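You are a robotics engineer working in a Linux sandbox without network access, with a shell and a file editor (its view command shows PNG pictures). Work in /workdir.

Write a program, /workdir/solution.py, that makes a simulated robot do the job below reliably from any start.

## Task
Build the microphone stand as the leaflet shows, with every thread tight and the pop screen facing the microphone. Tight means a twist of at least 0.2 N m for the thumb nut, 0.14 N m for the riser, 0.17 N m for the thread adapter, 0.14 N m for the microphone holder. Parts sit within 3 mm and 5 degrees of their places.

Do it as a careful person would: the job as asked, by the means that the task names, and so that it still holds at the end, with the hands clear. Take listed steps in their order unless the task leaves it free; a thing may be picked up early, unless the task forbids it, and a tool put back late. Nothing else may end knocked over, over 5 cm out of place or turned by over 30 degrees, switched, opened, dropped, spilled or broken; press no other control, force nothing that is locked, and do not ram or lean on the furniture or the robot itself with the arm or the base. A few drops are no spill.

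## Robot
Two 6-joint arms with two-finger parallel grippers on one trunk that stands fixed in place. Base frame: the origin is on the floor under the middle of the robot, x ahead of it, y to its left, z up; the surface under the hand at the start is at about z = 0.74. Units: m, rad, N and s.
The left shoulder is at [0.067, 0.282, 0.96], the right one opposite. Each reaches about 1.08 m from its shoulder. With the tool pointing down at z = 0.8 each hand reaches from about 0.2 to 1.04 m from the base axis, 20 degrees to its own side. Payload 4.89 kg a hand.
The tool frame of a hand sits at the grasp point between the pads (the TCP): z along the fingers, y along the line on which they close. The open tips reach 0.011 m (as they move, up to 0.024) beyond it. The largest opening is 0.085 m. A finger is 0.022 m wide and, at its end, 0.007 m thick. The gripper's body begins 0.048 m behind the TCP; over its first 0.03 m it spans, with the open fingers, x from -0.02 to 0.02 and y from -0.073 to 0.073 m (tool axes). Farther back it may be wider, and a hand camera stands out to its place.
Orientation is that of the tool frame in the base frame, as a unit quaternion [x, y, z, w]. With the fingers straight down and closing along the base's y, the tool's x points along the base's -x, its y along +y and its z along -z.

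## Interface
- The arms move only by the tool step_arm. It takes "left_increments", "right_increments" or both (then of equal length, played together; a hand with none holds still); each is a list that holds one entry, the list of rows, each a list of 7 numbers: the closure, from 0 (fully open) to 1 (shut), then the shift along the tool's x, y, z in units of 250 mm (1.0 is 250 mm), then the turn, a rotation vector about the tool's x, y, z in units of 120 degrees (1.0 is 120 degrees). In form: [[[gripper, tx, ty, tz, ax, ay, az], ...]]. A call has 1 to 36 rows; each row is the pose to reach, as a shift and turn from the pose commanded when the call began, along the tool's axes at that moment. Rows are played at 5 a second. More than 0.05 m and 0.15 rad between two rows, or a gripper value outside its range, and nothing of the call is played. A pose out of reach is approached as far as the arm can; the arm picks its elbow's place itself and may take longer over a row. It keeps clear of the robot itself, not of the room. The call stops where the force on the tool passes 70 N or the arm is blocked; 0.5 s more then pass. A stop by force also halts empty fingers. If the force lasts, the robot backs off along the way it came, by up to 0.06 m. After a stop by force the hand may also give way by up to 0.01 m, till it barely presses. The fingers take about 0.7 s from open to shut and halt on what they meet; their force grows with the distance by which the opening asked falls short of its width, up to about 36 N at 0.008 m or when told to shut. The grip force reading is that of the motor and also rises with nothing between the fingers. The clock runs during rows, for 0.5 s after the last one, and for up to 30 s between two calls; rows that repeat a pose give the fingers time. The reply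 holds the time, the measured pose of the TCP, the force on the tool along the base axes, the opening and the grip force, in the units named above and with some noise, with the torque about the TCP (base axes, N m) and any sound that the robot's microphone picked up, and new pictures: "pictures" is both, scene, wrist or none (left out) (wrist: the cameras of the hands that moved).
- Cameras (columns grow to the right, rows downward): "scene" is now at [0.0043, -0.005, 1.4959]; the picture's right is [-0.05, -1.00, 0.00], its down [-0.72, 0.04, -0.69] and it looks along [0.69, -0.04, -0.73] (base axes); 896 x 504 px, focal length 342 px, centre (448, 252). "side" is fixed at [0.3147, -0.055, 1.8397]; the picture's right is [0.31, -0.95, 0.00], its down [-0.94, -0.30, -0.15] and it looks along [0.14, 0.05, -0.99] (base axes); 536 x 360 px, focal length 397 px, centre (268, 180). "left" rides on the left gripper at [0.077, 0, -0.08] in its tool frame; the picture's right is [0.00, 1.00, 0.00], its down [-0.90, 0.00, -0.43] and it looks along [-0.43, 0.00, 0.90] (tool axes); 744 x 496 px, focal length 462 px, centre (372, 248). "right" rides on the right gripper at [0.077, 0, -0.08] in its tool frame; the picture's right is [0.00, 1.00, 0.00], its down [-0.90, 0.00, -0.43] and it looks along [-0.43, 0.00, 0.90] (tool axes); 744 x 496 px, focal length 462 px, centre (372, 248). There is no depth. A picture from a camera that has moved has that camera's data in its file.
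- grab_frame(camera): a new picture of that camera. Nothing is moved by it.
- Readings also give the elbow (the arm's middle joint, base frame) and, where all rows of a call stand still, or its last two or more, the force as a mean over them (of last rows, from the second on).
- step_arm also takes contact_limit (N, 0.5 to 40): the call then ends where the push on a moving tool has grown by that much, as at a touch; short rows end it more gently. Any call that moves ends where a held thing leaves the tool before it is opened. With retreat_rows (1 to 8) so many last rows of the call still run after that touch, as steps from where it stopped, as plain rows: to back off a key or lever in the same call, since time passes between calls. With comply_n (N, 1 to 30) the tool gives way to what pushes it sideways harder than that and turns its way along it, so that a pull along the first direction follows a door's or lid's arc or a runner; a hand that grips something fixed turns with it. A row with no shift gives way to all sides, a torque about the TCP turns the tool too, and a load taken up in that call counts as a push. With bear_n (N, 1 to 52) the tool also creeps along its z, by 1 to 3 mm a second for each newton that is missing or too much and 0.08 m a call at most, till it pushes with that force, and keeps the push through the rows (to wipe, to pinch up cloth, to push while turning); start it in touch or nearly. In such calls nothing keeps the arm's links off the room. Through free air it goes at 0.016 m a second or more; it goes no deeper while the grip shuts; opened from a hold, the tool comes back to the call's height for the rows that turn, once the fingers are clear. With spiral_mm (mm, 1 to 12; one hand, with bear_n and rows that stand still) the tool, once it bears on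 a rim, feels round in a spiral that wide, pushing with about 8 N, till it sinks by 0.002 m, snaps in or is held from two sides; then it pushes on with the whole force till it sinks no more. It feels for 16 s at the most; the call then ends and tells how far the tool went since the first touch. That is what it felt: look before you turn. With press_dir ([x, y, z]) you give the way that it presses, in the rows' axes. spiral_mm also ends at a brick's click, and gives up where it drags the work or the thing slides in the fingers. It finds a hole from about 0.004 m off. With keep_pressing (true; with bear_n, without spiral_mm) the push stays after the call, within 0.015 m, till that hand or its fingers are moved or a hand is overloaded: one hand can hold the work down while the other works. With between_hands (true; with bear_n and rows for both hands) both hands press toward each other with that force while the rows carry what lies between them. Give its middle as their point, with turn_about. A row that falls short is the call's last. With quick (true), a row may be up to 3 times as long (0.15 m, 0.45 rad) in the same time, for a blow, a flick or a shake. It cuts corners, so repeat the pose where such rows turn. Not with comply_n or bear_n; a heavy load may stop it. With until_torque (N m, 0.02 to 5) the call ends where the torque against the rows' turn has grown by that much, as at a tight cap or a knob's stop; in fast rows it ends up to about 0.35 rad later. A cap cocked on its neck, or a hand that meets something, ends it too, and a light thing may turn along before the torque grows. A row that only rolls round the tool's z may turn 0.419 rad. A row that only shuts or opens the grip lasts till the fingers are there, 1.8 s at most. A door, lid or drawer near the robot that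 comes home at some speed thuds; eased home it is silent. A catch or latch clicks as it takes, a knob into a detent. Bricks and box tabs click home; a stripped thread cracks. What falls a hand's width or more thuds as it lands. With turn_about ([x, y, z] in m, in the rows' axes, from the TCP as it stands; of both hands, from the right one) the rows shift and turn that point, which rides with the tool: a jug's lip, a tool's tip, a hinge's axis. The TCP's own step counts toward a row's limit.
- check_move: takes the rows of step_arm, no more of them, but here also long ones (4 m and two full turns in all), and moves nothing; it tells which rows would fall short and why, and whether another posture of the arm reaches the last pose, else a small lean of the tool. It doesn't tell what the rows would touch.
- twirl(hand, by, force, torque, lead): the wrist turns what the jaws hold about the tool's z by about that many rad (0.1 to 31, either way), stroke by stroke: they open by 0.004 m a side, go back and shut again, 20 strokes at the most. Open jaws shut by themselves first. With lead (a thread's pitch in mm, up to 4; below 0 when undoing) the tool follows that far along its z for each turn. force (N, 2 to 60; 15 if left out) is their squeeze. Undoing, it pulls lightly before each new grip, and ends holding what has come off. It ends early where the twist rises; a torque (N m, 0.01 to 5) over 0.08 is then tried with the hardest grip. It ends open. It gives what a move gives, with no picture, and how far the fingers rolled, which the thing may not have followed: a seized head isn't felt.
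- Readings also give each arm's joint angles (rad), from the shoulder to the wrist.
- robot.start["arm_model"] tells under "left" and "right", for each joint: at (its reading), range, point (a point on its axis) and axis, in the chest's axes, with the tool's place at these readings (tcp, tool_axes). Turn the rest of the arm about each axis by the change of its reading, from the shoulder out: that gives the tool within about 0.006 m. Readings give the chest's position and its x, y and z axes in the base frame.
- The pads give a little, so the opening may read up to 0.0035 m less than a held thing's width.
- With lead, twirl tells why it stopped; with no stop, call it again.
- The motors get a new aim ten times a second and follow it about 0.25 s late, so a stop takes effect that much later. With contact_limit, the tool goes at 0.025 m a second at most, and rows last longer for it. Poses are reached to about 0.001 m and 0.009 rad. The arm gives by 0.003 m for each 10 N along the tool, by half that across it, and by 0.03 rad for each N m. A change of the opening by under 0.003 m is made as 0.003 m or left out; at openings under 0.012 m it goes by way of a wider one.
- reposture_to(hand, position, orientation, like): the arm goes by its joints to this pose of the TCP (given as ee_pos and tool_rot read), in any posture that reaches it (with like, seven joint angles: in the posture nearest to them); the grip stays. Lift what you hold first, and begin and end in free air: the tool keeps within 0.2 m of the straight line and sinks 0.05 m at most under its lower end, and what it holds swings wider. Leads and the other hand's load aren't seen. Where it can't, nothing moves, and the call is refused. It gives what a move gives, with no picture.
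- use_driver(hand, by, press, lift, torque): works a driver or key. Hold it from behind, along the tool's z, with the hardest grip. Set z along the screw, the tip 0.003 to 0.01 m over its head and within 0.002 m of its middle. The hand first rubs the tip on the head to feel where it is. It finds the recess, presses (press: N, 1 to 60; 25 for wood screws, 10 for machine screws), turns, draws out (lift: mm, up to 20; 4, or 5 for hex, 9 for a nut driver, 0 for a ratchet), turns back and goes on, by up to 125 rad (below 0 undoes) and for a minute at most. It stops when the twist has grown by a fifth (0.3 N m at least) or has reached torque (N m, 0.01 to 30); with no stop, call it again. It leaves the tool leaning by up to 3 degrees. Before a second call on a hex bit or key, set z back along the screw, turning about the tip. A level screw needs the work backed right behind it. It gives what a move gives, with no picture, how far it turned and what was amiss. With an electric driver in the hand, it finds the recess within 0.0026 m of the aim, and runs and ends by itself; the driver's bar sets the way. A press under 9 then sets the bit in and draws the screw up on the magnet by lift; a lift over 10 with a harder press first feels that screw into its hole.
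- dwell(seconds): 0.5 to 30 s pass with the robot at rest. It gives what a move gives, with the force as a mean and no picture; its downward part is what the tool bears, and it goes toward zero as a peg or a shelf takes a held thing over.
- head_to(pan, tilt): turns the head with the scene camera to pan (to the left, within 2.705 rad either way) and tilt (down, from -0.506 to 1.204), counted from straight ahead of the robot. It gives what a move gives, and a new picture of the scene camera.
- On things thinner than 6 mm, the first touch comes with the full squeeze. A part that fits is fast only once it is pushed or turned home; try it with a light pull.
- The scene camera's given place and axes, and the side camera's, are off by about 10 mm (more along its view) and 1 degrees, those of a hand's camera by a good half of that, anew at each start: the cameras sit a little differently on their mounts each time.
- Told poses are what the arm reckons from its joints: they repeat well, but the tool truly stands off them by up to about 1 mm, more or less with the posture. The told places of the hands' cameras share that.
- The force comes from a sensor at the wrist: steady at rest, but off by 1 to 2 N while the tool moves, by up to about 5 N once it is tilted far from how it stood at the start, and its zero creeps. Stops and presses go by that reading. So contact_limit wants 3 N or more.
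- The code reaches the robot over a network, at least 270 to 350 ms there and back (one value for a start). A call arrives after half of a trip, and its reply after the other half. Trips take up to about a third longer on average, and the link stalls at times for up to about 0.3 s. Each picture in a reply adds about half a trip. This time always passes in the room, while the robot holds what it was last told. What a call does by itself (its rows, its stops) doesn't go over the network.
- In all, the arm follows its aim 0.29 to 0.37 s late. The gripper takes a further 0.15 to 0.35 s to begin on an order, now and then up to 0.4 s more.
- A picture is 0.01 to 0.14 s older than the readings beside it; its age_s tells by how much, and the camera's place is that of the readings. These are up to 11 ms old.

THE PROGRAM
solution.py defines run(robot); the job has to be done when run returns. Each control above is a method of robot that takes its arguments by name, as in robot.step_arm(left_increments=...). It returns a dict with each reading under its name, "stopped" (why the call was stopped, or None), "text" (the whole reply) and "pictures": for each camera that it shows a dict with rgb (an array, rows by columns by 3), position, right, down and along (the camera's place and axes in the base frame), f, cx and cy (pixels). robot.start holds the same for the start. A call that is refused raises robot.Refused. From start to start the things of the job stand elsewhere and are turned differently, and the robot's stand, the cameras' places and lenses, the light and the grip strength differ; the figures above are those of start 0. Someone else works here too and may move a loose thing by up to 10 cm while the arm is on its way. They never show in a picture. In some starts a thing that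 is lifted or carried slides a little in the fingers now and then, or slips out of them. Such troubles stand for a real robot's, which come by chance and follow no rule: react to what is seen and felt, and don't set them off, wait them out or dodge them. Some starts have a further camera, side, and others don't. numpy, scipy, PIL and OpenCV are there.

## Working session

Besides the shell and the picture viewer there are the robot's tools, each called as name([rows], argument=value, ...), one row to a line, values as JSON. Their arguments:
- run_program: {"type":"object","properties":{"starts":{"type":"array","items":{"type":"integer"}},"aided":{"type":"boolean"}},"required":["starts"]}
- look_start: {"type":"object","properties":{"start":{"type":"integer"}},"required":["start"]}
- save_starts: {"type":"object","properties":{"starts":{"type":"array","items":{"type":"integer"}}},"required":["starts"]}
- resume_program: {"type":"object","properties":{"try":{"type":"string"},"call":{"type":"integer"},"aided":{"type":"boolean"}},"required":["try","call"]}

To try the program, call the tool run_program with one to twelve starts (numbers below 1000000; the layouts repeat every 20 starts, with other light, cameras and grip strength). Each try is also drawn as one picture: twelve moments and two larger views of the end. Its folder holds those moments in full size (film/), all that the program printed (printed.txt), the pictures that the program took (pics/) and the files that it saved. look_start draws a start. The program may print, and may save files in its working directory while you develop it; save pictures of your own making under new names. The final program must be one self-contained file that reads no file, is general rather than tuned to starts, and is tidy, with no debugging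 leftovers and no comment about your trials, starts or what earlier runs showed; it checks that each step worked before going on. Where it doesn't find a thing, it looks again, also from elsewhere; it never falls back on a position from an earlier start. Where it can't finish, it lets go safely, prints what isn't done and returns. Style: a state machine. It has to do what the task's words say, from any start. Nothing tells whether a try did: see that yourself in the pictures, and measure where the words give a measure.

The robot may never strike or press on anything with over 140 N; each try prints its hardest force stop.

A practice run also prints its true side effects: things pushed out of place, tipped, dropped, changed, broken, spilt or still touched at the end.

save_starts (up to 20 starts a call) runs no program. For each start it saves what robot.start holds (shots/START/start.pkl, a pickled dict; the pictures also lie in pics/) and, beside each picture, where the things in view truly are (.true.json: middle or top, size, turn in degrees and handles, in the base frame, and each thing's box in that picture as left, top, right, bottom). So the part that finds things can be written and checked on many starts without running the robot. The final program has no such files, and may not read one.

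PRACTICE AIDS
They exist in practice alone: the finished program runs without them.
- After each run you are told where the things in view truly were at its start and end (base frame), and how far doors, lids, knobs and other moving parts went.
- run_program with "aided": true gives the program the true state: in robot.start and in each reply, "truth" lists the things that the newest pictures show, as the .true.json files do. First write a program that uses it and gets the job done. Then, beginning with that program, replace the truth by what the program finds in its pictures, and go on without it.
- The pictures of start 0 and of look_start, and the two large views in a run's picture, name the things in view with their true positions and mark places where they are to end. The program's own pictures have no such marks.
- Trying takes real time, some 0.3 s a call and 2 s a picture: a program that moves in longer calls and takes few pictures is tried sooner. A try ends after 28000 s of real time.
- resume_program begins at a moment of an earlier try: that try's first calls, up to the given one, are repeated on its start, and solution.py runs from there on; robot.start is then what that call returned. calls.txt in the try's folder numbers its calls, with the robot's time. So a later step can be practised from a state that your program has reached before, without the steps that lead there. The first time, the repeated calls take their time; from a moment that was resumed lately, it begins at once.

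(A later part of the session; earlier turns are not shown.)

```bash
cd /workdir && sed -n 260,500p src/g_job.py
```

```text
        drop = (thing.skin[:, 2] - scene.floor(thing.skin)).min()
        if fall or drop < 3 * MM:
            thing.pose = thing.pose.shifted(-UP * drop)
            thing.standing = thing.kind != "pop screen" and bool(abs(thing.pose.z[2]) > np.cos(3 * DEG))
        thing.turn_up()
        scene.loose.append(thing)
        self.leads.append(thing.middle)

    def insert(self, tool, entry):
        """Lowers the load onto or into its place; returns whether it went there. An early touch shows that it slid."""
        arm = self.arm
        slim = arm.load.kind == "pop screen"
        for radius in np.array([0, 2, 3, 3.5] if slim else [0]) * MM:
            if radius:
                arm.seek(radius)
            arm.feel(tool, limit=4 if slim else 12, pace=3 * MM if slim else 4 * MM)
            slide = (arm.pose.p - tool.p)[2] - entry
            if slide < -5 * MM:
                return True
            if slim and slide > 3 * MM:
                arm.load.pose = arm.load.pose.shifted(-arm.aim.R[2] * slide)
                break
        return False

    def set_down(self):
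        """Puts the part in the hand down at a free place, upright if it can."""
        arm, place, scene = self.arm, self.grip.place, self.scene
        kind = arm.load.kind
        if place is None or self.carries:
            space = Space(scene, arm)
            grip = Grip(Thing(kind, arm.aim @ arm.load.pose), arm.part, arm.load.pose, (arm.part.width + 14) * MM)
            place = plan_place(space, grip, free_spots(space, grip.thing))[1]
        if place is None:
            raise Trouble(f"there is no place for the {kind}")
        in_block = kind == "pop screen" and place.tilt < 45 * DEG
        self.go((place @ arm.load.pose.inverse()).shifted(UP * (0.045 if in_block else 0.03)))
        view = arm.view()
        arm.load = sight_load(view, arm.load)
        if in_block:
            scene.sight_block(view, Thing(kind, view.tool @ arm.load.pose))
            tool = Pose(scene.in_block(0).p, place.R) @ arm.load.pose.inverse()
            arm.feel(tool.shifted(UP * 0.035), tool.shifted(UP * 0.022))
            if not self.insert(tool, 17 * MM):
                raise Trouble("the pop screen didn't go into its block")
        else:
            tool = place @ arm.load.pose.inverse()
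            if not arm.feel(tool.shifted(UP * 0.025), tool.shifted(UP * 0.008)):
                arm.feel(tool.shifted(-UP * 0.003), limit=4, pace=1.5 * MM)
        back = standoff(arm.load, (arm.part.width + 14) * MM)
        self.let_go(14 * MM)
        arm.travel(arm.aim.shifted(-arm.aim.z * back), pace=0.012)
        return State.CHOOSE

    def line_up(self, hover):
        """Brings the part in the hand over its seat by sight; returns the hand's pose with the part seated."""
        arm, scene = self.arm, self.scene
        goal = plan_mount(Space(scene, arm), self.step, arm.part, arm.load.pose, arm.linkage.roll(arm.aim))[1]
        if goal is None:
            self.carries += 3
            raise Trouble(f"the {self.step.kind} can't be mounted from this grip")
        on_base = scene.base.pose.inverse() @ goal
        self.go((goal @ arm.load.pose.inverse()).shifted(hover))
        for _ in range(3):
            view = arm.view()
            if not scene.sight_base([view], [Thing(arm.load.kind, view.tool @ arm.load.pose)]):
                scene.sight_base(self.look_around(scene.base.pose.p), search=True)
                raise Trouble("the base wasn't where it was seen")
            arm.load = sight_load(view, arm.load)
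            tool = scene.base.pose @ on_base @ arm.load.pose.inverse()
            if norm(tool.p + hover - arm.aim.p) < 3 * MM and angle_from(arm.aim, tool) < 0.03:
                break
            arm.travel(tool.shifted(hover), pace=0.01, picture=True)
        return tool

    def mount(self):
        """Lowers the part onto its seat, or starts it on its thread, and lets go."""
        arm, step = self.arm, self.step
        part, entry = arm.part, step.entry * MM
        tool = self.line_up(UP * (entry + 8 * MM + slide_room(arm.load, arm.gap)))
        aside = (0, 1, -1)[self.carries % 3] * (3 if step.kind == "pop screen" else 0.7) * MM
        tool = tool.shifted(tool.R[:, 0] * aside)
        seat = self.scene.seated(step).pose.p
        if arm.feel(tool.shifted(UP * (entry + 8 * MM))):
            raise Trouble(f"something is in the way of the {step.kind}")
        arm.trim()
        if part.flat:
            arm.twist_down(tool.shifted(UP * (entry + MM)))
        if part.torque:
            touched = arm.feel(tool, limit=4, pace=2.5 * MM)
            if touched:
                arm.screw(seat, FIRST_TURN)
            entered = touched and arm.is_held_down()
        else:
            tips = (tool.p + tool.z * tip_reach(arm.gap) - seat)[2]
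            entered = self.insert(tool.shifted(UP * max(0.3 * MM, 0.5 * MM - tips)), entry)
        if not entered:
            raise Trouble(f"the {step.kind} didn't go onto its place")
        self.rise, self.turned, self.tight = min((arm.pose.p - tool.p)[2], entry), FIRST_TURN, False
        back = standoff(arm.load, arm.gap + 9 * MM)
        arm.release(9 * MM)
        if part in POP_FROM_THE_SIDE:
            arm.travel(arm.aim.shifted(-arm.aim.z * back), pace=0.012)
        return State.TIGHTEN if part.torque else State.VERIFY

    def tighten(self):
        """Takes the part squarely on its thread's axis and screws it tight."""
        arm, step = self.arm, self.step
        part = arm.part = PARTS[step.kind]
        height = self.rise + part.tips[0] * MM + tip_reach(part.width * MM)
        tool = arm.linkage.tool(self.scene.seated(step).pose.p + UP * height, -UP, arm.linkage.roll(arm.aim))
        if norm(tool.p - arm.aim.p) > 15 * MM:
            self.go(tool.shifted(UP * 0.05), (part.width + 9) * MM, picture=False)
        if arm.feel(tool) and norm(tool.p - arm.pose.p) > 2 * MM:
            raise Trouble(f"the fingers met something on their way to the {step.kind}")
        for _ in range(4):
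            rolled, self.tight = arm.twirl()
            self.turned += rolled
            if self.tight:
                return State.VERIFY
        raise Trouble(f"the {step.kind} doesn't get tight")

    def press(self):
        """Presses a ring that hangs cocked on its stud level and home, with the finger tips astride the stud."""
        arm, seated, gap = self.arm, self.scene.seated(self.step), 14 * MM
        space, position = Space(self.scene, arm), seated.pose.p + UP * (seated.shape.height + tip_reach(gap))
        tools = [arm.linkage.tool(position, -UP, roll) for roll in np.roll([0, 1.6, -1.6], self.touch_ups)]
        tool = max(tools, key=lambda tool: min(space.shaft(tool.shifted(UP * 0.01), FULL_OPENING / 2), 4 * MM))
        self.go(tool.shifted(UP * 0.03), gap, picture=False)
        arm.feel(tool, limit=8, pace=2 * MM)
        arm.feel(tool.shifted(UP * 0.03), limit=15)
        arm.grip(FULL_OPENING / 2)
        return State.VERIFY

    def steady(self):
        """Fences the pop screen in, by its faces and then by its rim, till it stands upright in its socket's play."""
        arm, seat = self.arm, self.scene.seated(self.step).pose
        for yaw, width, wide, tips in ((0, 6.5 * MM, 28 * MM, 0.21), (np.pi / 2, 68 * MM, FULL_OPENING, 0.192)):
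            height = tips + tip_reach(width)
            tools = [seat @ Pose(UP * height, turn(UP * (yaw + flip)) @ TOOL_DOWN) for flip in (0, np.pi)]
            tool = min(tools, key=lambda tool: abs(arm.linkage.roll(tool)))
            hover = Pose(seat.p + UP * 0.275, tool.R)
            arm.travel(arm.linkage.raised(arm.aim, hover.p[2]), hover, pace=0.015)
            arm.grip(wide)
            if not arm.feel(tool):
                arm.grip(width + 3.8 * MM)
                arm.play([tool] * 12)
            arm.feel(hover)
        return State.VERIFY

    def verify(self):
        """Checks by sight that the part is on its seat, and by its turns that a thread is home."""
        arm, step, scene = self.arm, self.step, self.scene
        part, seated, views = PARTS[step.kind], scene.seated(step), []
        height = seated.skin[:, 2].max() + max(self.rise, 0) + 0.045
        arm.travel(arm.linkage.raised(arm.aim, height), pace=0.015, picture=True)
        for roll in (None, 0.0, -1.8, 1.8):
            if roll is not None:
                self.go(arm.linkage.tool(np.r_[seated.pose.p[:2], height + 0.03], -UP, roll))
            views.append(arm.view())
            scene.sight_base(views[-1:], [seated])
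            seen = scene.sight_seated(views[-2:], step)
            rise = seen and seen.pose.p[2] - seated.pose.p[2]
            if seen and (abs(rise) < 0.6 * SEATED or len(views) > 2):
                break
        self.touch_ups += 1
        if part.flat and (rise is None or rise > SEATED) and self.touch_ups <= 2:
            return State.PRESS
        all_turns = self.tight and self.turned * part.pitch > 0.8 * 2 * np.pi * step.entry
        self.rise = 0.0 if rise is None and all_turns else rise
        if self.rise is None:
            self.leads.append(scene.base.pose.p)
            raise Trouble(f"the {step.kind} isn't on its place")
        if part.torque and not (self.tight and self.rise < (SEATED if all_turns else 0.5 * SEATED)):
            self.tries += 1
            return State.TIGHTEN if self.tries < MOST_TRIES else State.FINISH
        if step.kind == "pop screen" and self.rise < SEATED and seen.pose.tilt > 0.8 * DEG and self.touch_ups <= 5:
            return State.STEADY
        rise, self.rise, self.turned, self.tight = self.rise, None, 0.0, False
        if rise > SEATED:
            scene.loose.append(Thing(step.kind, seated.pose.shifted(UP * rise), 0.6, standing=True))
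            return State.CHOOSE
        scene.done += 1
        scene.failed.clear()
        self.tries = self.searched = 0
        return State.CHOOSE

    def recover(self):
        """Gets the hand clear after a trouble, and goes on from what it finds."""
        arm = self.arm
        place = arm.aim.p
        if arm.load and not arm.holds():
            self.let_go(9 * MM, fall=True)
        elif not arm.load and arm.opening < arm.gap - 2 * MM:
            arm.grip(arm.gap + 9 * MM)
        if self.scene is None:
            return State.SET_UP
        if self.rise is not None:
            return State.VERIFY
        arm.feel(arm.linkage.raised(arm.aim, place[2] + 0.03), limit=15)
        if arm.load:
            self.carries += 1
            arm.squeeze()
            return State.MOUNT if self.grip.place is None and self.carries < 3 else State.SET_DOWN
        if not self.leads:
            self.leads.append(place)
        return State.CHOOSE

    def finish(self):
        """Lets go of what is held, parks the arms and tells what isn't done."""
        arm = self.arm
        for action in (self.set_down, self.lower_load, self.park):
            try:
                if arm.load or action == self.park:
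                    action()
            except Trouble as trouble:
                print(f"finish: {trouble}")
        left = STEPS[self.scene.done if self.scene else 0:]
        print("not mounted: " + ", ".join(step.kind for step in left) if left else "the stand is built")
        return State.END

    def lower_load(self):
        """Lowers the load where it is till it touches, and lets go of it."""
        arm = self.arm
        if arm.holds():
            arm.feel(Pose([*arm.aim.p[:2], self.scene.bench.height + 0.02], arm.aim.R), limit=4)
        arm.release(14 * MM)

    def park(self):
        arm = self.arm
        if arm.opening < arm.gap - 2 * MM:
            arm.grip(arm.gap + 9 * MM)
        if self.scene:
            self.go(arm.park, picture=False)
        else:
            arm.travel(arm.linkage.raised(arm.aim, FREE_HEIGHT), arm.park)


def run(robot):
    Job(robot).run()
```

```bash
cd /workdir && ls runs | tail -30 && cat dev_log.py dev_mom.py dev_res.py exp_6.py mk.sh && cat lib.py
```

```text
026_start106
026_start107
026_start108
026_start109
026_start110
026_start111
027_start112
027_start113
027_start114
027_start115
027_start116
027_start117
027_start118
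027_start119
027_start120
027_start121
027_start122
027_start123
035_start1022
035_start1030
035_start1035
035_start1069
035_start1073
035_start1098
035_start1107
035_start1114
035_start114
035_start116
035_start121
035_start414

def wrap(angle, period=2 * np.pi): return (angle + period / 2) % period - period / 2

LOG=None; ROBOT=None
def say(*a): print(*[round(float(x),2) if isinstance(x,(float,np.floating)) else x for x in a],file=LOG,flush=True)
np.set_printoptions(precision=1,suppress=True,linewidth=170,legacy='1.25')
def extra(r): return ' | '.join(l for l in r['text'].split('\n') if not l.startswith(('t:','left_','right_','chest','head','left joints','right joints','hardest','stops so')))
NAMES={'bush':'rubber bush','washer':'load washer','nut':'thumb nut','collar':'blue collar','microphone':'grey microphone','windscreen':'blue windscreen','pop screen':'pop screen'}
def true_in_hand(view,load):
    ts=ROBOT.last.get('truth') or []
    if isinstance(ts,dict): ts=ts.get('things',[])
    ts=[t for t in ts if t.get('name')==NAMES.get(load.kind) and 'centre' in t]
    ds=[view.tool.to_local(np.array(t['centre']))-load.middle for t in ts]
    ds=[d for d in ds if norm(d)<.02]
    return f'TRUE {min(ds,key=norm)*1e3}' if ds else ''
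def true_of(name,near):
    ts=[t for t in ROBOT.last.get('truth') or [] if t.get('name')==name]
    return ts and f"TRUE {(np.array(ts[0]['centre'])-near)*1e3} tilt {ts[0]['tilt']}"
def _wrap(owner,name,after,before=None):
    old=getattr(owner,name) if owner else globals()[name]
    def new(*a,**k):
        b=before(*a,**k) if before else None
        r=old(*a,**k); after(r,b,*a,**k); return r
    setattr(owner,name,new) if owner else globals().__setitem__(name,new)
def _d(t): return f'{t.kind[:3]}:{"S"*bool(t.standing)}{t.pose.tilt/DEG:.0f}@{t.middle[0]:.3f},{t.middle[1]:.3f}/{t.match*100:.0f}'
def _state(name):
    old=getattr(Job,name)
    def new(self):
        if name!='choose': say(f'#{ROBOT.n} t{ROBOT.t:.0f} {name.upper()} {self.arm.name[0]}',(f'{self.scene.done}:{self.step.kind}' if self.scene and self.scene.done<len(STEPS) else ''),f'try {self.tries}' if self.tries>1 else '')
        if name=='pick':
            g=self.grip; say('   plan',_d(g.thing),f'cost {g.cost:.1f} lean {lean_of(g.tool)/DEG:.0f} roll {self.arm.linkage.roll(g.tool):.1f} open {g.opening*1e3:.0f} tip {g.hold.to_local(UP*tip_reach(g.part.width*MM))[2]*1e3:.1f}', f'-> {g.place.p[0]:.2f},{g.place.p[1]:.2f} tilt {g.place.tilt/DEG:.0f}' if g.place else '')
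        if name=='drag': g=self.grip; say('   plan',_d(g.thing),'on base',self.scene.base.pose.to_local(g.thing.middle)*1e3,'shift',g.shift*1e3,f'lean {lean_of(g.tool)/DEG:.0f}')
        try: return old(self)
        except Trouble as e: say(f'!! #{ROBOT.n} TROUBLE in {name}:',e); raise
    setattr(Job,name,new)
for _s in State:
    if _s is not State.END: _state(_s.name.lower())
def _a(r,b,self,views,others=(),search=False):
    t=self.base if r else Thing('base',b)
    say('   base',r,'search'*search,(self.base.pose.p-b.p)*1e3,wrap(heading(self.base.pose.R[:,0])-heading(b.R[:,0]))/DEG,'m',self.base.match if r else agreement(views,t,self.stand[1:]+list(others))[0])
_wrap(Scene,'sight_base',_a,lambda self,*a,**k:self.base.pose)
def _a(r,b,self,view,t):
    say('   loose',r,(t.middle-b.to_world(t.shape.middle))*1e3,angle_between(t.pose.z,b.z)/DEG,'m',agreement([view],t,self.things)[0],'of',t.match,'tone',tone_share(view,t,self.things))
_wrap(Scene,'sight_loose',_a,lambda self,view,t:t.pose)
def _a(r,b,self,views,step):
    s=self.seated(step).pose; t=r or Thing(step.kind,s)
    if step.kind=='pop screen': say('   lean',turn_vector(s.R.T@t.pose.R)/DEG,true_of('pop screen',self.seated(step).middle))
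    say('   seated',r and (r.pose.p-s.p)*1e3,'m',agreement(views,t,self.things)[0],'tone',tone_share(views[-1],t,self.things),'col',self.column.p[:2]*1e3)
_wrap(Scene,'sight_seated',_a)
_wrap(Scene,'take_in',lambda r,b,self,views,c:say('   survey',f'{c[0]:.2f},{c[1]:.2f}',len(views),'new',' '.join(_d(t) for t in self.loose if t not in b),'| gone',' '.join(_d(t) for t in b if t not in self.loose),'| missing',dict(self.missing)),lambda self,*a:list(self.loose))
_wrap(None,'sight_load',lambda r,b,view,load:say('   load',(r.pose.p-load.pose.p)*1e3,'tilt',turn_vector(r.pose.R@load.pose.R.T)/DEG,'m',r.match,'SAME'*(r is load),'at',r.pose.p*1e3,true_in_hand(view,r)))
_wrap(None,'calibrate',lambda r,b,views,near:say('   calibrate',r and (r.pose.p*1e3,round(heading(r.pose.R[:,0])/DEG,1),round(r.match,2)),views[0].camera.offset.p*1e3))
_wrap(Arm,'feel',lambda r,b,self,*w,**k:say('   feel',r,(self.pose.p-w[-1].p)*1e3,np.array(self.reading('force')),f'gap {self.gap*1e3:.0f}') if r or self.load else None)
_wrap(Arm,'grip',lambda r,b,self,o:say('   grip',o*1e3,self.gap*1e3,self.reading('grip_force'),(self.pose.p-self.aim.p)*1e3,np.array(self.reading('force'))) if self.gap>o+.002 or self.load else None)
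_wrap(Arm,'screw',lambda r,b,self,*a:say('   screw',(self.pose.p-b.p)*1e3,np.array(self.reading('force')),self.reading('moment'),extra(self.reply)),lambda self,*a:self.pose)
_wrap(Arm,'is_held_down',lambda r,b,self:say('   held',r,(ROBOT.prev[self.name+'_ee_pos'][2]-b)*1e3,ROBOT.prev.get(self.name+'_mean force')),lambda self:self.reading('ee_pos')[2])
_wrap(Arm,'twirl',lambda r,b,self:say('   twirl',r,(self.pose.p-b.p)*1e3,f'gap {self.gap*1e3:.0f}',extra(self.reply)),lambda self,*a:self.pose)
_wrap(Arm,'seek',lambda r,b,self,rad:say('   seek',rad*1e3,(self.pose.p-b.p)*1e3,np.array(self.reading('force')),extra(self.reply)),lambda self,*a:self.pose)
_wrap(Scene,'sight_block',lambda r,b,self,*a:say('   block',(self.in_block(0).p-b.p)*1e3),lambda self,*a:self.in_block(0))
def _c(self,*a,**k): ROBOT.prev=self.reply
def _a(r,b,self,*a,**k):
    e=extra(self.reply)
    if e and a[0]=='step_arm' and 'as much as was asked' not in e: say('   note',f'#{ROBOT.n}',e[:300])
_wrap(Arm,'call',_a,_c)
def run(robot):
    global LOG,ROBOT,JOB
    if LOG is None: LOG=open('log.txt','w'); robot=Rec(robot)
    ROBOT=robot; JOB=Job(robot)
    try: JOB.run()
    except Exception: say(_tb.format_exc()); raise
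    say('END',f't{ROBOT.t:.0f}',JOB.scene and JOB.scene.done)
_wrap(Arm,'touch_down',lambda r,b,self:say('   down',(self.pose.p-b.p)*1e3,np.array(self.reading('force'))),lambda self:self.pose)
_wrap(Arm,'rub',lambda r,b,self,p,f:say('   rub',(self.pose.p-b.p)*1e3,np.array(self.reading('force')),extra(self.reply)) if not self.load else None,lambda self,*a:self.pose)
_wrap(Arm,'twist_down',lambda r,b,self,s:say('   twist',(self.pose.p-s.p)*1e3,np.array(self.reading('force')),extra(self.reply)))

# moments: what the program knew at each state and sighting
_MOM=None
def _P(p): return None if p is None else (p.p.copy(),p.R.copy())
def _T(t): return None if t is None else dict(kind=t.kind,pose=_P(t.pose),match=t.match,standing=t.standing)
def _S(s): return s and dict(bench=(s.bench.height,s.bench.low,s.bench.high),base=_T(s.base),fixtures={k:_T(t) for k,t in s.fixtures.items()},loose=[_T(t) for t in s.loose],done=s.done,column=_P(s.column),failed=[_P(p) for p in s.failed])
def _V(v): return dict(n=v.n,hand=v.hand,gap=v.gap,offset=_P(v.camera.offset),mount=_P(v.camera.mount) if hasattr(v.camera,"mount") else None,zoom=v.camera.zoom,wood=v.camera.wood)
def _put(**e):
    global _MOM
    if _MOM is None: _MOM=open('moments.pkl','wb')
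    _pk.dump(dict(n=ROBOT.n,scene=_S(JOB.scene),**e),_MOM); _MOM.flush()
_oi=View.__init__
def _init(self,picture,camera,gap): _oi(self,picture,camera,gap); self.n=ROBOT.n; self.hand=JOB.arm.name
View.__init__=_init
def _hook(owner,name,rec):
    old=getattr(owner,name) if owner else globals()[name]
    def new(*a,**k): _put(what=name,**rec(*a,**k)); return old(*a,**k)
    setattr(owner,name,new) if owner else globals().__setitem__(name,new)
_hook(Scene,'take_in',lambda s,views,c:dict(views=[_V(v) for v in views],centre=c))
_hook(Scene,'sight_seated',lambda s,views,step:dict(views=[_V(v) for v in views]))
_hook(Scene,'sight_loose',lambda s,view,t:dict(views=[_V(view)],thing=_T(t)))
_hook(None,'sight_load',lambda view,load,*a:dict(views=[_V(view)],thing=_T(load)))
def _J(j):
    a,g=j.arm,j.grip
    return dict(hand=a.name,aim=_P(a.aim),gap=a.gap,load=_T(a.load),width=a.part and a.part.width,grip=isinstance(g,Grip) and dict(thing=_T(g.thing),hold=_P(g.hold),opening=g.opening,place=_P(g.place),width=g.part.width))
for _s in ('choose','pick','set_down','mount'): _hook(Job,_s,_J)

def restore(robot,old,n):
    """the job as it stood at a choose moment of an earlier try"""
    global LOG,ROBOT,JOB
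    LOG=open('log.txt','w'); first=_pk.load(open(f'/workdir/runs/{old}/calls.pkl','rb'))[2]
    for k in ('arm_model','chest position'):
        if k not in robot.start: robot.start[k]=first[k]
    ROBOT=robot=Rec(robot); JOB=job=Job(robot)
    f=open(f'/workdir/runs/{old}/moments.pkl','rb'); es=[]
    while True:
        try: es.append(_pk.load(f))
        except EOFError: break
    T=lambda d: Thing(d['kind'],Pose(*d['pose']),d['match'],d['standing'])
    e=[e for e in es if e['what']=='choose' and e['n']==n][-1]; s=e['scene']
    job.scene=Scene(Bench(*s['bench']),T(s['base']),{k:T(t) for k,t in s['fixtures'].items()},[T(t) for t in s['loose']],s['done'],[],Pose(*s['column']))
    for arm in job.arms:
        v=[v for x in es for v in x.get('views',[]) if v['hand']==arm.name][-1]; c=arm.camera
        c.offset,c.zoom,c.wood,c.calibrated,c.mount=Pose(*v['offset']),v['zoom'],v['wood'],True,Pose(*v['mount'])
        if arm.name==e['hand']: job.arm=arm
    return job
def go_on(job,state=State.CHOOSE,until=lambda job,state:False):
    while state is not State.END and not until(job,state):
        try: state=getattr(job,state.name.lower())()
        except Trouble as trouble:
            job.tries+=1; state=State.RECOVER if job.tries<MOST_TRIES else State.FINISH
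    return state

import os as _os
def run(robot):
    S=int(_os.getcwd().split('start')[-1]); n={61:319,64:158,66:192,69:274,71:344,62:457}[S]
    job=restore(robot,f'020_start{S}',n); d=job.scene.done
    if S==71: job.leads=[job.scene.base.pose.p]
    go_on(job,until=lambda j,s:j.scene.done>d)
    say('END',job.scene.done)
#!/bin/bash
cd /workdir; cat src/*.py dev_rec.py "$@" > solution.py; python3 -m py_compile solution.py; date
import glob,pickle,sys,json,time
from sheet import sheet,gam
exec(compile(''.join(open(f).read() for f in sorted(glob.glob('/workdir/src/*.py'))),'build.py','exec'))
open('/workdir/build.py','w').write(''.join(open(f).read() for f in sorted(glob.glob('/workdir/src/*.py'))))
np.set_printoptions(precision=2,suppress=True,linewidth=170)
def overlay(view,things,around=None,half=80,zoom=4,others=None,col=(0,255,0)):
    c=view.project(things[0].middle if around is None else around)
    M=np.array([[zoom,0,(half-c[0])*zoom],[0,zoom,(half-c[1])*zoom]],float)
    im=cv2.warpAffine(gam(view.rgb),M,(int(2*half*zoom),int(2*half*zoom)),flags=cv2.INTER_CUBIC)
    for t in things:
        l=outline(view,t,things if others is None else others)
        for p in (l.pixels-c+half)*zoom: cv2.circle(im,(int(round(p[0])),int(round(p[1]))),1,col,-1)
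    return np.ascontiguousarray(im[::-1,::-1])
import rd
_C={}
def calls(run):
    if run not in _C: _C[run]=rd.calls(run,pics=False)
    return _C[run]
def mkT(d): return Thing(d['kind'],Pose(*d['pose']),d['match'],d['standing'])
def moments(run,what=None):
    f=open(f'/workdir/runs/{run}/moments.pkl','rb')
    while True:
        try: x=pickle.load(f)
        except EOFError: return
        for e in x if isinstance(x,list) else [x]:
            if what is None or e['what']==what: yield e
def scene_of(e):
    s=e['scene']; sc=Scene(Bench(*s['bench']),mkT(s['base']),{k:mkT(t) for k,t in s['fixtures'].items()},[mkT(t) for t in s['loose']],s['done'])
    if 'column' in s: sc.column=Pose(*s['column']); sc.failed=[Pose(*p) for p in s['failed']]
    return sc
def arms_of(run):
    import os
    f=f'/workdir/runs/{run}/calls.pkl'
    class R: start=pickle.load(open(f,'rb'))[2] if os.path.exists(f) else pickle.load(open(f"/workdir/shots/{int(run.split('start')[1])%20}/start.pkl",'rb'))
    arms=[Arm(R,n) for n in ('left','right')]
    for a,o in zip(arms,arms[::-1]): a.keep_out=o.linkage.hull(o.park)
    return arms
def moment(run,what,n): return [e for e in moments(run,what) if e['n']==n][0]
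def views_of(run,e):
    out=[]
    for v in e['views']:
        c=Camera(); c.offset=Pose(*v['offset']); c.zoom=v['zoom']; c.wood=v['wood']; c.calibrated=True; c.mount=Pose(*v['mount']) if v.get('mount') else CAMERA_IN_TOOL
        out.append(View(rd.unpack(calls(run)[v['n']][2])['pictures'][v['hand']],c,v['gap']))
    return out
```

```bash
cd /workdir && ls runs/035_start121 && tail -70 runs/035_start121/log.txt | cut -c1-220
```

```text
calls.pkl
calls.txt
film
film.png
log.txt
moments.pkl
pics
printed.txt
solution.py
times.txt
   lean [1.6 0.  0.7] []
   seated [-0.5  0.4  3.8] m 0.48 tone 0.76 col [-0.  -0.1]
   base True  [-0.3 -0.1  0.1] 0.04 m 0.88
   lean [ 1.6 -0.   0.6] []
   seated [-0.3  0.6  4.9] m 0.5 tone 0.78 col [-0.3 -0.2]
#378 t2235 PICK l 19:pop screen try 2
   plan pop:S0@0.691,0.023/60 cost 0.3 lean 0 roll -0.7 open 16 tip 210.0 
   loose False [-0.4 -0.3 -0. ] 0.0 m 0.26 of 0.6 tone 0.47
!! #381 TROUBLE in pick: the pop screen isn't where it was seen
#381 t2244 RECOVER l 19:pop screen try 3
#382 t2248 SEARCH l 19:pop screen try 3
   base True  [-0.2 -0.6  1.1] -0.16 m 0.85
   survey 0.69,0.02 3 new  | gone  | missing {'pop screen': 1}
#387 t2266 SEARCH l 19:pop screen try 3
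   base True  [ 0.1  1.2 -0.4] 0.31 m 0.81
   survey 0.66,-0.28 3 new  | gone  | missing {'pop screen': 1}
#393 t2313 SEARCH r 19:pop screen try 3
   base True  [ 0.2 -0.4 -0.2] -0.09 m 0.77
   survey 0.71,-0.03 3 new  | gone  | missing {'pop screen': 1}
#397 t2352 SEARCH r 19:pop screen try 3
   base True  [-0.3 -1.3  0.6] -0.07 m 0.87
   survey 0.66,0.23 3 new  | gone  | missing {'pop screen': 1}
#401 t2396 SEARCH l 19:pop screen try 3
   base True  [ 0.2  1.6 -0.3] -0.01 m 0.8
   survey 0.66,-0.28 3 new  | gone  | missing {'pop screen': 1}
#405 t2435 SEARCH r 19:pop screen try 3
   base True  [ 0.2  0.2 -0.1] 0.05 m 0.82
   survey 0.60,-0.17 3 new pop:2@0.689,0.027/81 | gone  | missing {}
#409 t2477 PICK l 19:pop screen try 4
   plan pop:2@0.689,0.027/81 cost 0.4 lean 2 roll -0.4 open 20 tip 210.0 
   loose True [-0.3 -0.9 -0. ] 0.72 m 0.37 of 0.81 tone 0.6
   grip -1.5 10.9 34.7 [ 0.2 -1.5  0.7] [ 1.4 -3.8  0.8]
!! #416 TROUBLE in pick: the fingers didn't close on the pop screen
#416 t2500 RECOVER l 19:pop screen try 5
#417 t2503 SEARCH l 19:pop screen try 5
   base True  [-0.4 -1.2  0.2] -0.21 m 0.89
   survey 0.69,0.04 3 new  | gone pop:3@0.689,0.026/81 | missing {'pop screen': 1}
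#422 t2522 SEARCH l 19:pop screen try 5
   survey 0.60,-0.47 3 new  | gone  | missing {'pop screen': 1}
#426 t2565 SEARCH r 19:pop screen try 5
   base True  [ 0.1 -0.2  0.2] -0.03 m 0.86
   survey 0.60,0.12 3 new  | gone  | missing {'pop screen': 1}
#430 t2586 SEARCH l 19:pop screen try 5
!! #432 TROUBLE in search: there is no clear way for the arm
#432 t2616 RECOVER r 19:pop screen try 6
#433 t2618 SEARCH r 19:pop screen try 6
!! #433 TROUBLE in search: there is no clear way for the arm
#433 t2618 RECOVER r 19:pop screen try 7
#434 t2620 SEARCH r 19:pop screen try 7
!! #434 TROUBLE in search: there is no clear way for the arm
#434 t2620 RECOVER r 19:pop screen try 8
#435 t2621 SEARCH r 19:pop screen try 8
!! #435 TROUBLE in search: there is no clear way for the arm
#435 t2621 RECOVER r 19:pop screen try 9
#436 t2623 SEARCH r 19:pop screen try 9
!! #436 TROUBLE in search: there is no clear way for the arm
#436 t2623 RECOVER r 19:pop screen try 10
#437 t2625 SEARCH r 19:pop screen try 10
!! #437 TROUBLE in search: there is no clear way for the arm
#437 t2625 RECOVER r 19:pop screen try 11
#438 t2627 SEARCH r 19:pop screen try 11
!! #438 TROUBLE in search: there is no clear way for the arm
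#438 t2627 RECOVER r 19:pop screen try 12
#439 t2628 SEARCH r 19:pop screen try 12
!! #439 TROUBLE in search: there is no clear way for the arm
#439 t2628 RECOVER r 19:pop screen try 13
#440 t2630 SEARCH r 19:pop screen try 13
!! #440 TROUBLE in search: there is no clear way for the arm
#440 t2630 FINISH r 19:pop screen try 14
END t2630 19
```

```bash
cd /workdir && tail -112 runs/035_start121/log.txt | head -46 | cut -c1-220; grep -h -A14 "VERIFY . 19" runs/035_start*/log.txt | grep -E "VERIFY|lean|seated|STEADY|END" | cut -c1-120 | head -120
```

```text
#334 t2051 MOUNT r 17:microphone 
   base True  [-0.2 -0.1 -0.1] -0.15 m 0.85
   load [-0.  0. -0.] tilt [-0.  0.  0.] m 0.7  at [ 0.3  0.  89.7] 
   feel False [ 0.9  0.2 -0.1] [-1.1  0.3 -1.2] gap 34
   feel False [ 0.3  0.1 -0.2] [-0.9  0.3 -0.1] gap 34
#338 t2065 VERIFY r 17:microphone 
   base True  [ 0.   0.3 -0. ] -0.02 m 0.86
   seated [0.1 0.1 0.6] m 0.7 tone 0.83 col [-0.2 -0.4]
#339 t2068 PICK r 18:windscreen 
   plan win:S0@0.601,-0.373/83 cost 0.0 lean 0 roll 0.0 open 59 tip 12.0 
   loose True [0.8 0.1 0. ] 0.0 m 0.89 of 0.83 tone 0.94
   grip 45.0 49.9 19.6 [ 0.2 -0.2  0. ] [-1.   0.3  0.9]
   feel False [ 0.5  0.1 -0.6] [-0.8  0.3 -0.5] gap 50
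#345 t2088 MOUNT r 18:windscreen 
   base True  [ 0.2 -0.2  0. ] -0.02 m 0.86
   load [-0.7 -0.1  0.3] tilt [ 0.  0. -0.] m 0.75  at [-0.5 -0.1 33.5] 
   feel False [0.7 0.6 0.1] [-0.6  0.8 -0.1] gap 50
   feel False [0.5 0.5 0.3] [-1.3  0.6  1.4] gap 50
#349 t2103 VERIFY r 18:windscreen 
   base True  [0.1 0.2 0. ] 0.01 m 0.87
   seated [0.  0.2 0.9] m 0.89 tone 0.89 col [-0.2 -0.4]
#350 t2105 PICK r 19:pop screen 
   plan pop:0@0.750,-0.250/72 cost 0.3 lean 0 roll -1.5 open 20 tip 210.0 
   loose True [ 0.3 -0.4  0.2] 0.21 m 0.67 of 0.72 tone 0.91
   grip -1.5 5.9 34.0 [ 0.4 -0.2  0.1] [-1.3  0.8  0.6]
   feel False [-0.1  0.1  0.1] [-1.6  1.1  0.4] gap 6
   feel False [ 0.3 -0.   0.3] [-1.1  0.5 -0.9] gap 6
#357 t2126 MOUNT r 19:pop screen 
   base True  [-0.2 -0.3 -0.1] 0.15 m 0.85
   load [-0.  -0.5  0.7] tilt [ 0.  -0.   0.9] m 0.72  at [  0.   -0.5 235.3] 
   feel False [-0.3  0.3 -0.5] [-1.2  0.7 -0.4] gap 6
   feel False [-0.1 -0.6  0.2] [-1.1  0.8 -0.4] gap 6
#361 t2143 VERIFY r 19:pop screen 
   base True  [0.2 0.2 0.1] 0.1 m 0.84
   lean [-1.1 -2.   0.1] []
   seated [-0.  -0.   0.3] m 0.66 tone 0.8 col [-0.2 -0.1]
#362 t2146 STEADY r 19:pop screen 
#374 t2192 VERIFY r 19:pop screen 
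   base True  [-0.3 -0.2 -0. ] -0.01 m 0.87
   lean [ 2.2 -0.1  0.1] []
   seated [-0.3 -0.4  1.9] m 0.7 tone 0.83 col [-0.3 -0.1]
   base True  [ 0.3  0.1 -0.2] 0.12 m 0.84
   lean [1.6 0.  0.7] []
   seated [-0.5  0.4  3.8] m 0.48 tone 0.76 col [-0.  -0.1]
   base True  [-0.3 -0.1  0.1] 0.04 m 0.88
   lean [ 1.6 -0.   0.6] []
#410 t2215 VERIFY r 19:pop screen 
   lean [1.  0.1 0.6] []
   seated [0.7 0.6 0.3] m 0.7 tone 0.86 col [0.1 0. ]
#411 t2217 STEADY r 19:pop screen 
#423 t2262 VERIFY r 19:pop screen 
   lean [-2.3  0.1  0.1] []
   seated [ 0.7  0.4 -0.2] m 0.69 tone 0.87 col [ 0.1 -0. ]
#424 t2264 STEADY r 19:pop screen 
#436 t2312 VERIFY r 19:pop screen 
   lean [-0.1  0.1 -0. ] []
   seated [0.6 0.2 0. ] m 0.74 tone 0.87 col [-0.2 -0.3]
END t2323 20
#327 t1951 VERIFY r 19:pop screen 
   lean [ 0.  -0.  -0.2] []
   seated [0.4 0.4 0.1] m 0.81 tone 0.82 col [ 0.1 -0.4]
END t1964 20
#296 t1780 VERIFY r 19:pop screen 
   lean [-0.9  1.8 -0.2] []
   seated [ 0.4 -0.4  0.6] m 0.77 tone 0.8 col [0.3 0.1]
#297 t1783 STEADY r 19:pop screen 
#309 t1829 VERIFY r 19:pop screen 
   lean [-1.3 -0.   1.5] []
   seated [-0.7  1.8 -0.1] m 0.38 tone 0.85 col [ 0.1 -0.3]
#310 t1830 STEADY r 19:pop screen 
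#322 t1880 VERIFY r 19:pop screen 
   lean [-0.1 -0.1 -0.1] []
   seated [-0.1 -0.   0.2] m 0.79 tone 0.84 col [0.  0.2]
END t1890 20
#474 t2583 VERIFY r 19:pop screen 
   lean [-0.2 -0.   0.1] []
   seated [0.7 0.5 0.2] m 0.86 tone 0.89 col [ 0.1 -0.4]
END t2596 20
#309 t1822 VERIFY r 19:pop screen 
   lean [-0.1 -0.1  0.9] []
   seated [-0.1 -0.5  0.1] m 0.71 tone 0.87 col [-0.2  0.2]
END t1836 20
#311 t1846 VERIFY r 19:pop screen 
   lean [ 0.9 -1.3 -0.1] []
   seated [-1.  -0.3  0. ] m 0.58 tone 0.86 col [-0.1  0.5]
#312 t1848 STEADY r 19:pop screen 
#325 t1901 VERIFY r 19:pop screen 
   lean [-1.4  0.  -0.1] []
   seated [-0.1 -0.3 -0.3] m 0.67 tone 0.8 col [-0.   0.5]
#326 t1902 STEADY r 19:pop screen 
#338 t1952 VERIFY r 19:pop screen 
   lean [-0.2  0.  -0.2] []
   seated [-0.2 -0.3 -0.1] m 0.67 tone 0.77 col [-0.3  0.3]
END t1963 20
#331 t1952 VERIFY r 19:pop screen 
   lean [-0.2 -0.1  0.5] []
   seated [ 0.2  0.1 -0. ] m 0.76 tone 0.84 col [-0.4 -0.1]
END t1963 20
#458 t2394 VERIFY r 19:pop screen try 3
   lean [-0.2 -0.1 -0.6] []
   seated [ 0.5 -0.4  0. ] m 0.71 tone 0.9 col [-0.2 -0.3]
END t2406 20
#332 t1877 VERIFY r 19:pop screen 
   lean [-0.3  1.8  0.2] []
   seated [ 0.1 -0.6 -0.2] m 0.8 tone 0.92 col [-0.2  0.1]
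#333 t1879 STEADY r 19:pop screen 
#346 t1932 VERIFY r 19:pop screen 
   lean [-0.4  0.   0.1] []
   seated [-0.2 -0.6  0.2] m 0.7 tone 0.86 col [0.1 0. ]
END t1943 20
#361 t2143 VERIFY r 19:pop screen 
   lean [-1.1 -2.   0.1] []
   seated [-0.  -0.   0.3] m 0.66 tone 0.8 col [-0.2 -0.1]
#362 t2146 STEADY r 19:pop screen 
#374 t2192 VERIFY r 19:pop screen 
   lean [ 2.2 -0.1  0.1] []
   seated [-0.3 -0.4  1.9] m 0.7 tone 0.83 col [-0.3 -0.1]
   lean [1.6 0.  0.7] []
   seated [-0.5  0.4  3.8] m 0.48 tone 0.76 col [-0.  -0.1]
   lean [ 1.6 -0.   0.6] []
   seated [-0.3  0.6  4.9] m 0.5 tone 0.78 col [-0.3 -0.2]
   plan pop:S0@0.691,0.023/60 cost 0.3 lean 0 roll -0.7 open 16 tip 210.0 
#349 t2074 VERIFY r 19:pop screen 
   lean [ 0.9  2.  -0.5] []
   seated [-0.2 -0.1 -0.7] m 0.65 tone 0.89 col [-0.1 -0.3]
#350 t2076 STEADY r 19:pop screen 
#362 t2121 VERIFY r 19:pop screen 
   lean [-2.3 -0.   0. ] []
   seated [-0.5  0.1  1.4] m 0.72 tone 0.79 col [-0.1 -0.3]
   lean [-2.4 -0.   0.1] []
   seated [-0.4 -0.1  1.4] m 0.72 tone 0.79 col [0.3 0.2]
#364 t2130 STEADY r 19:pop screen 
#376 t2184 VERIFY r 19:pop screen 
   lean [-0.1 -0.   0.1] []
   seated [-0.3  0.1  0. ] m 0.75 tone 0.77 col [ 0.2 -0.2]
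END t2194 20
```

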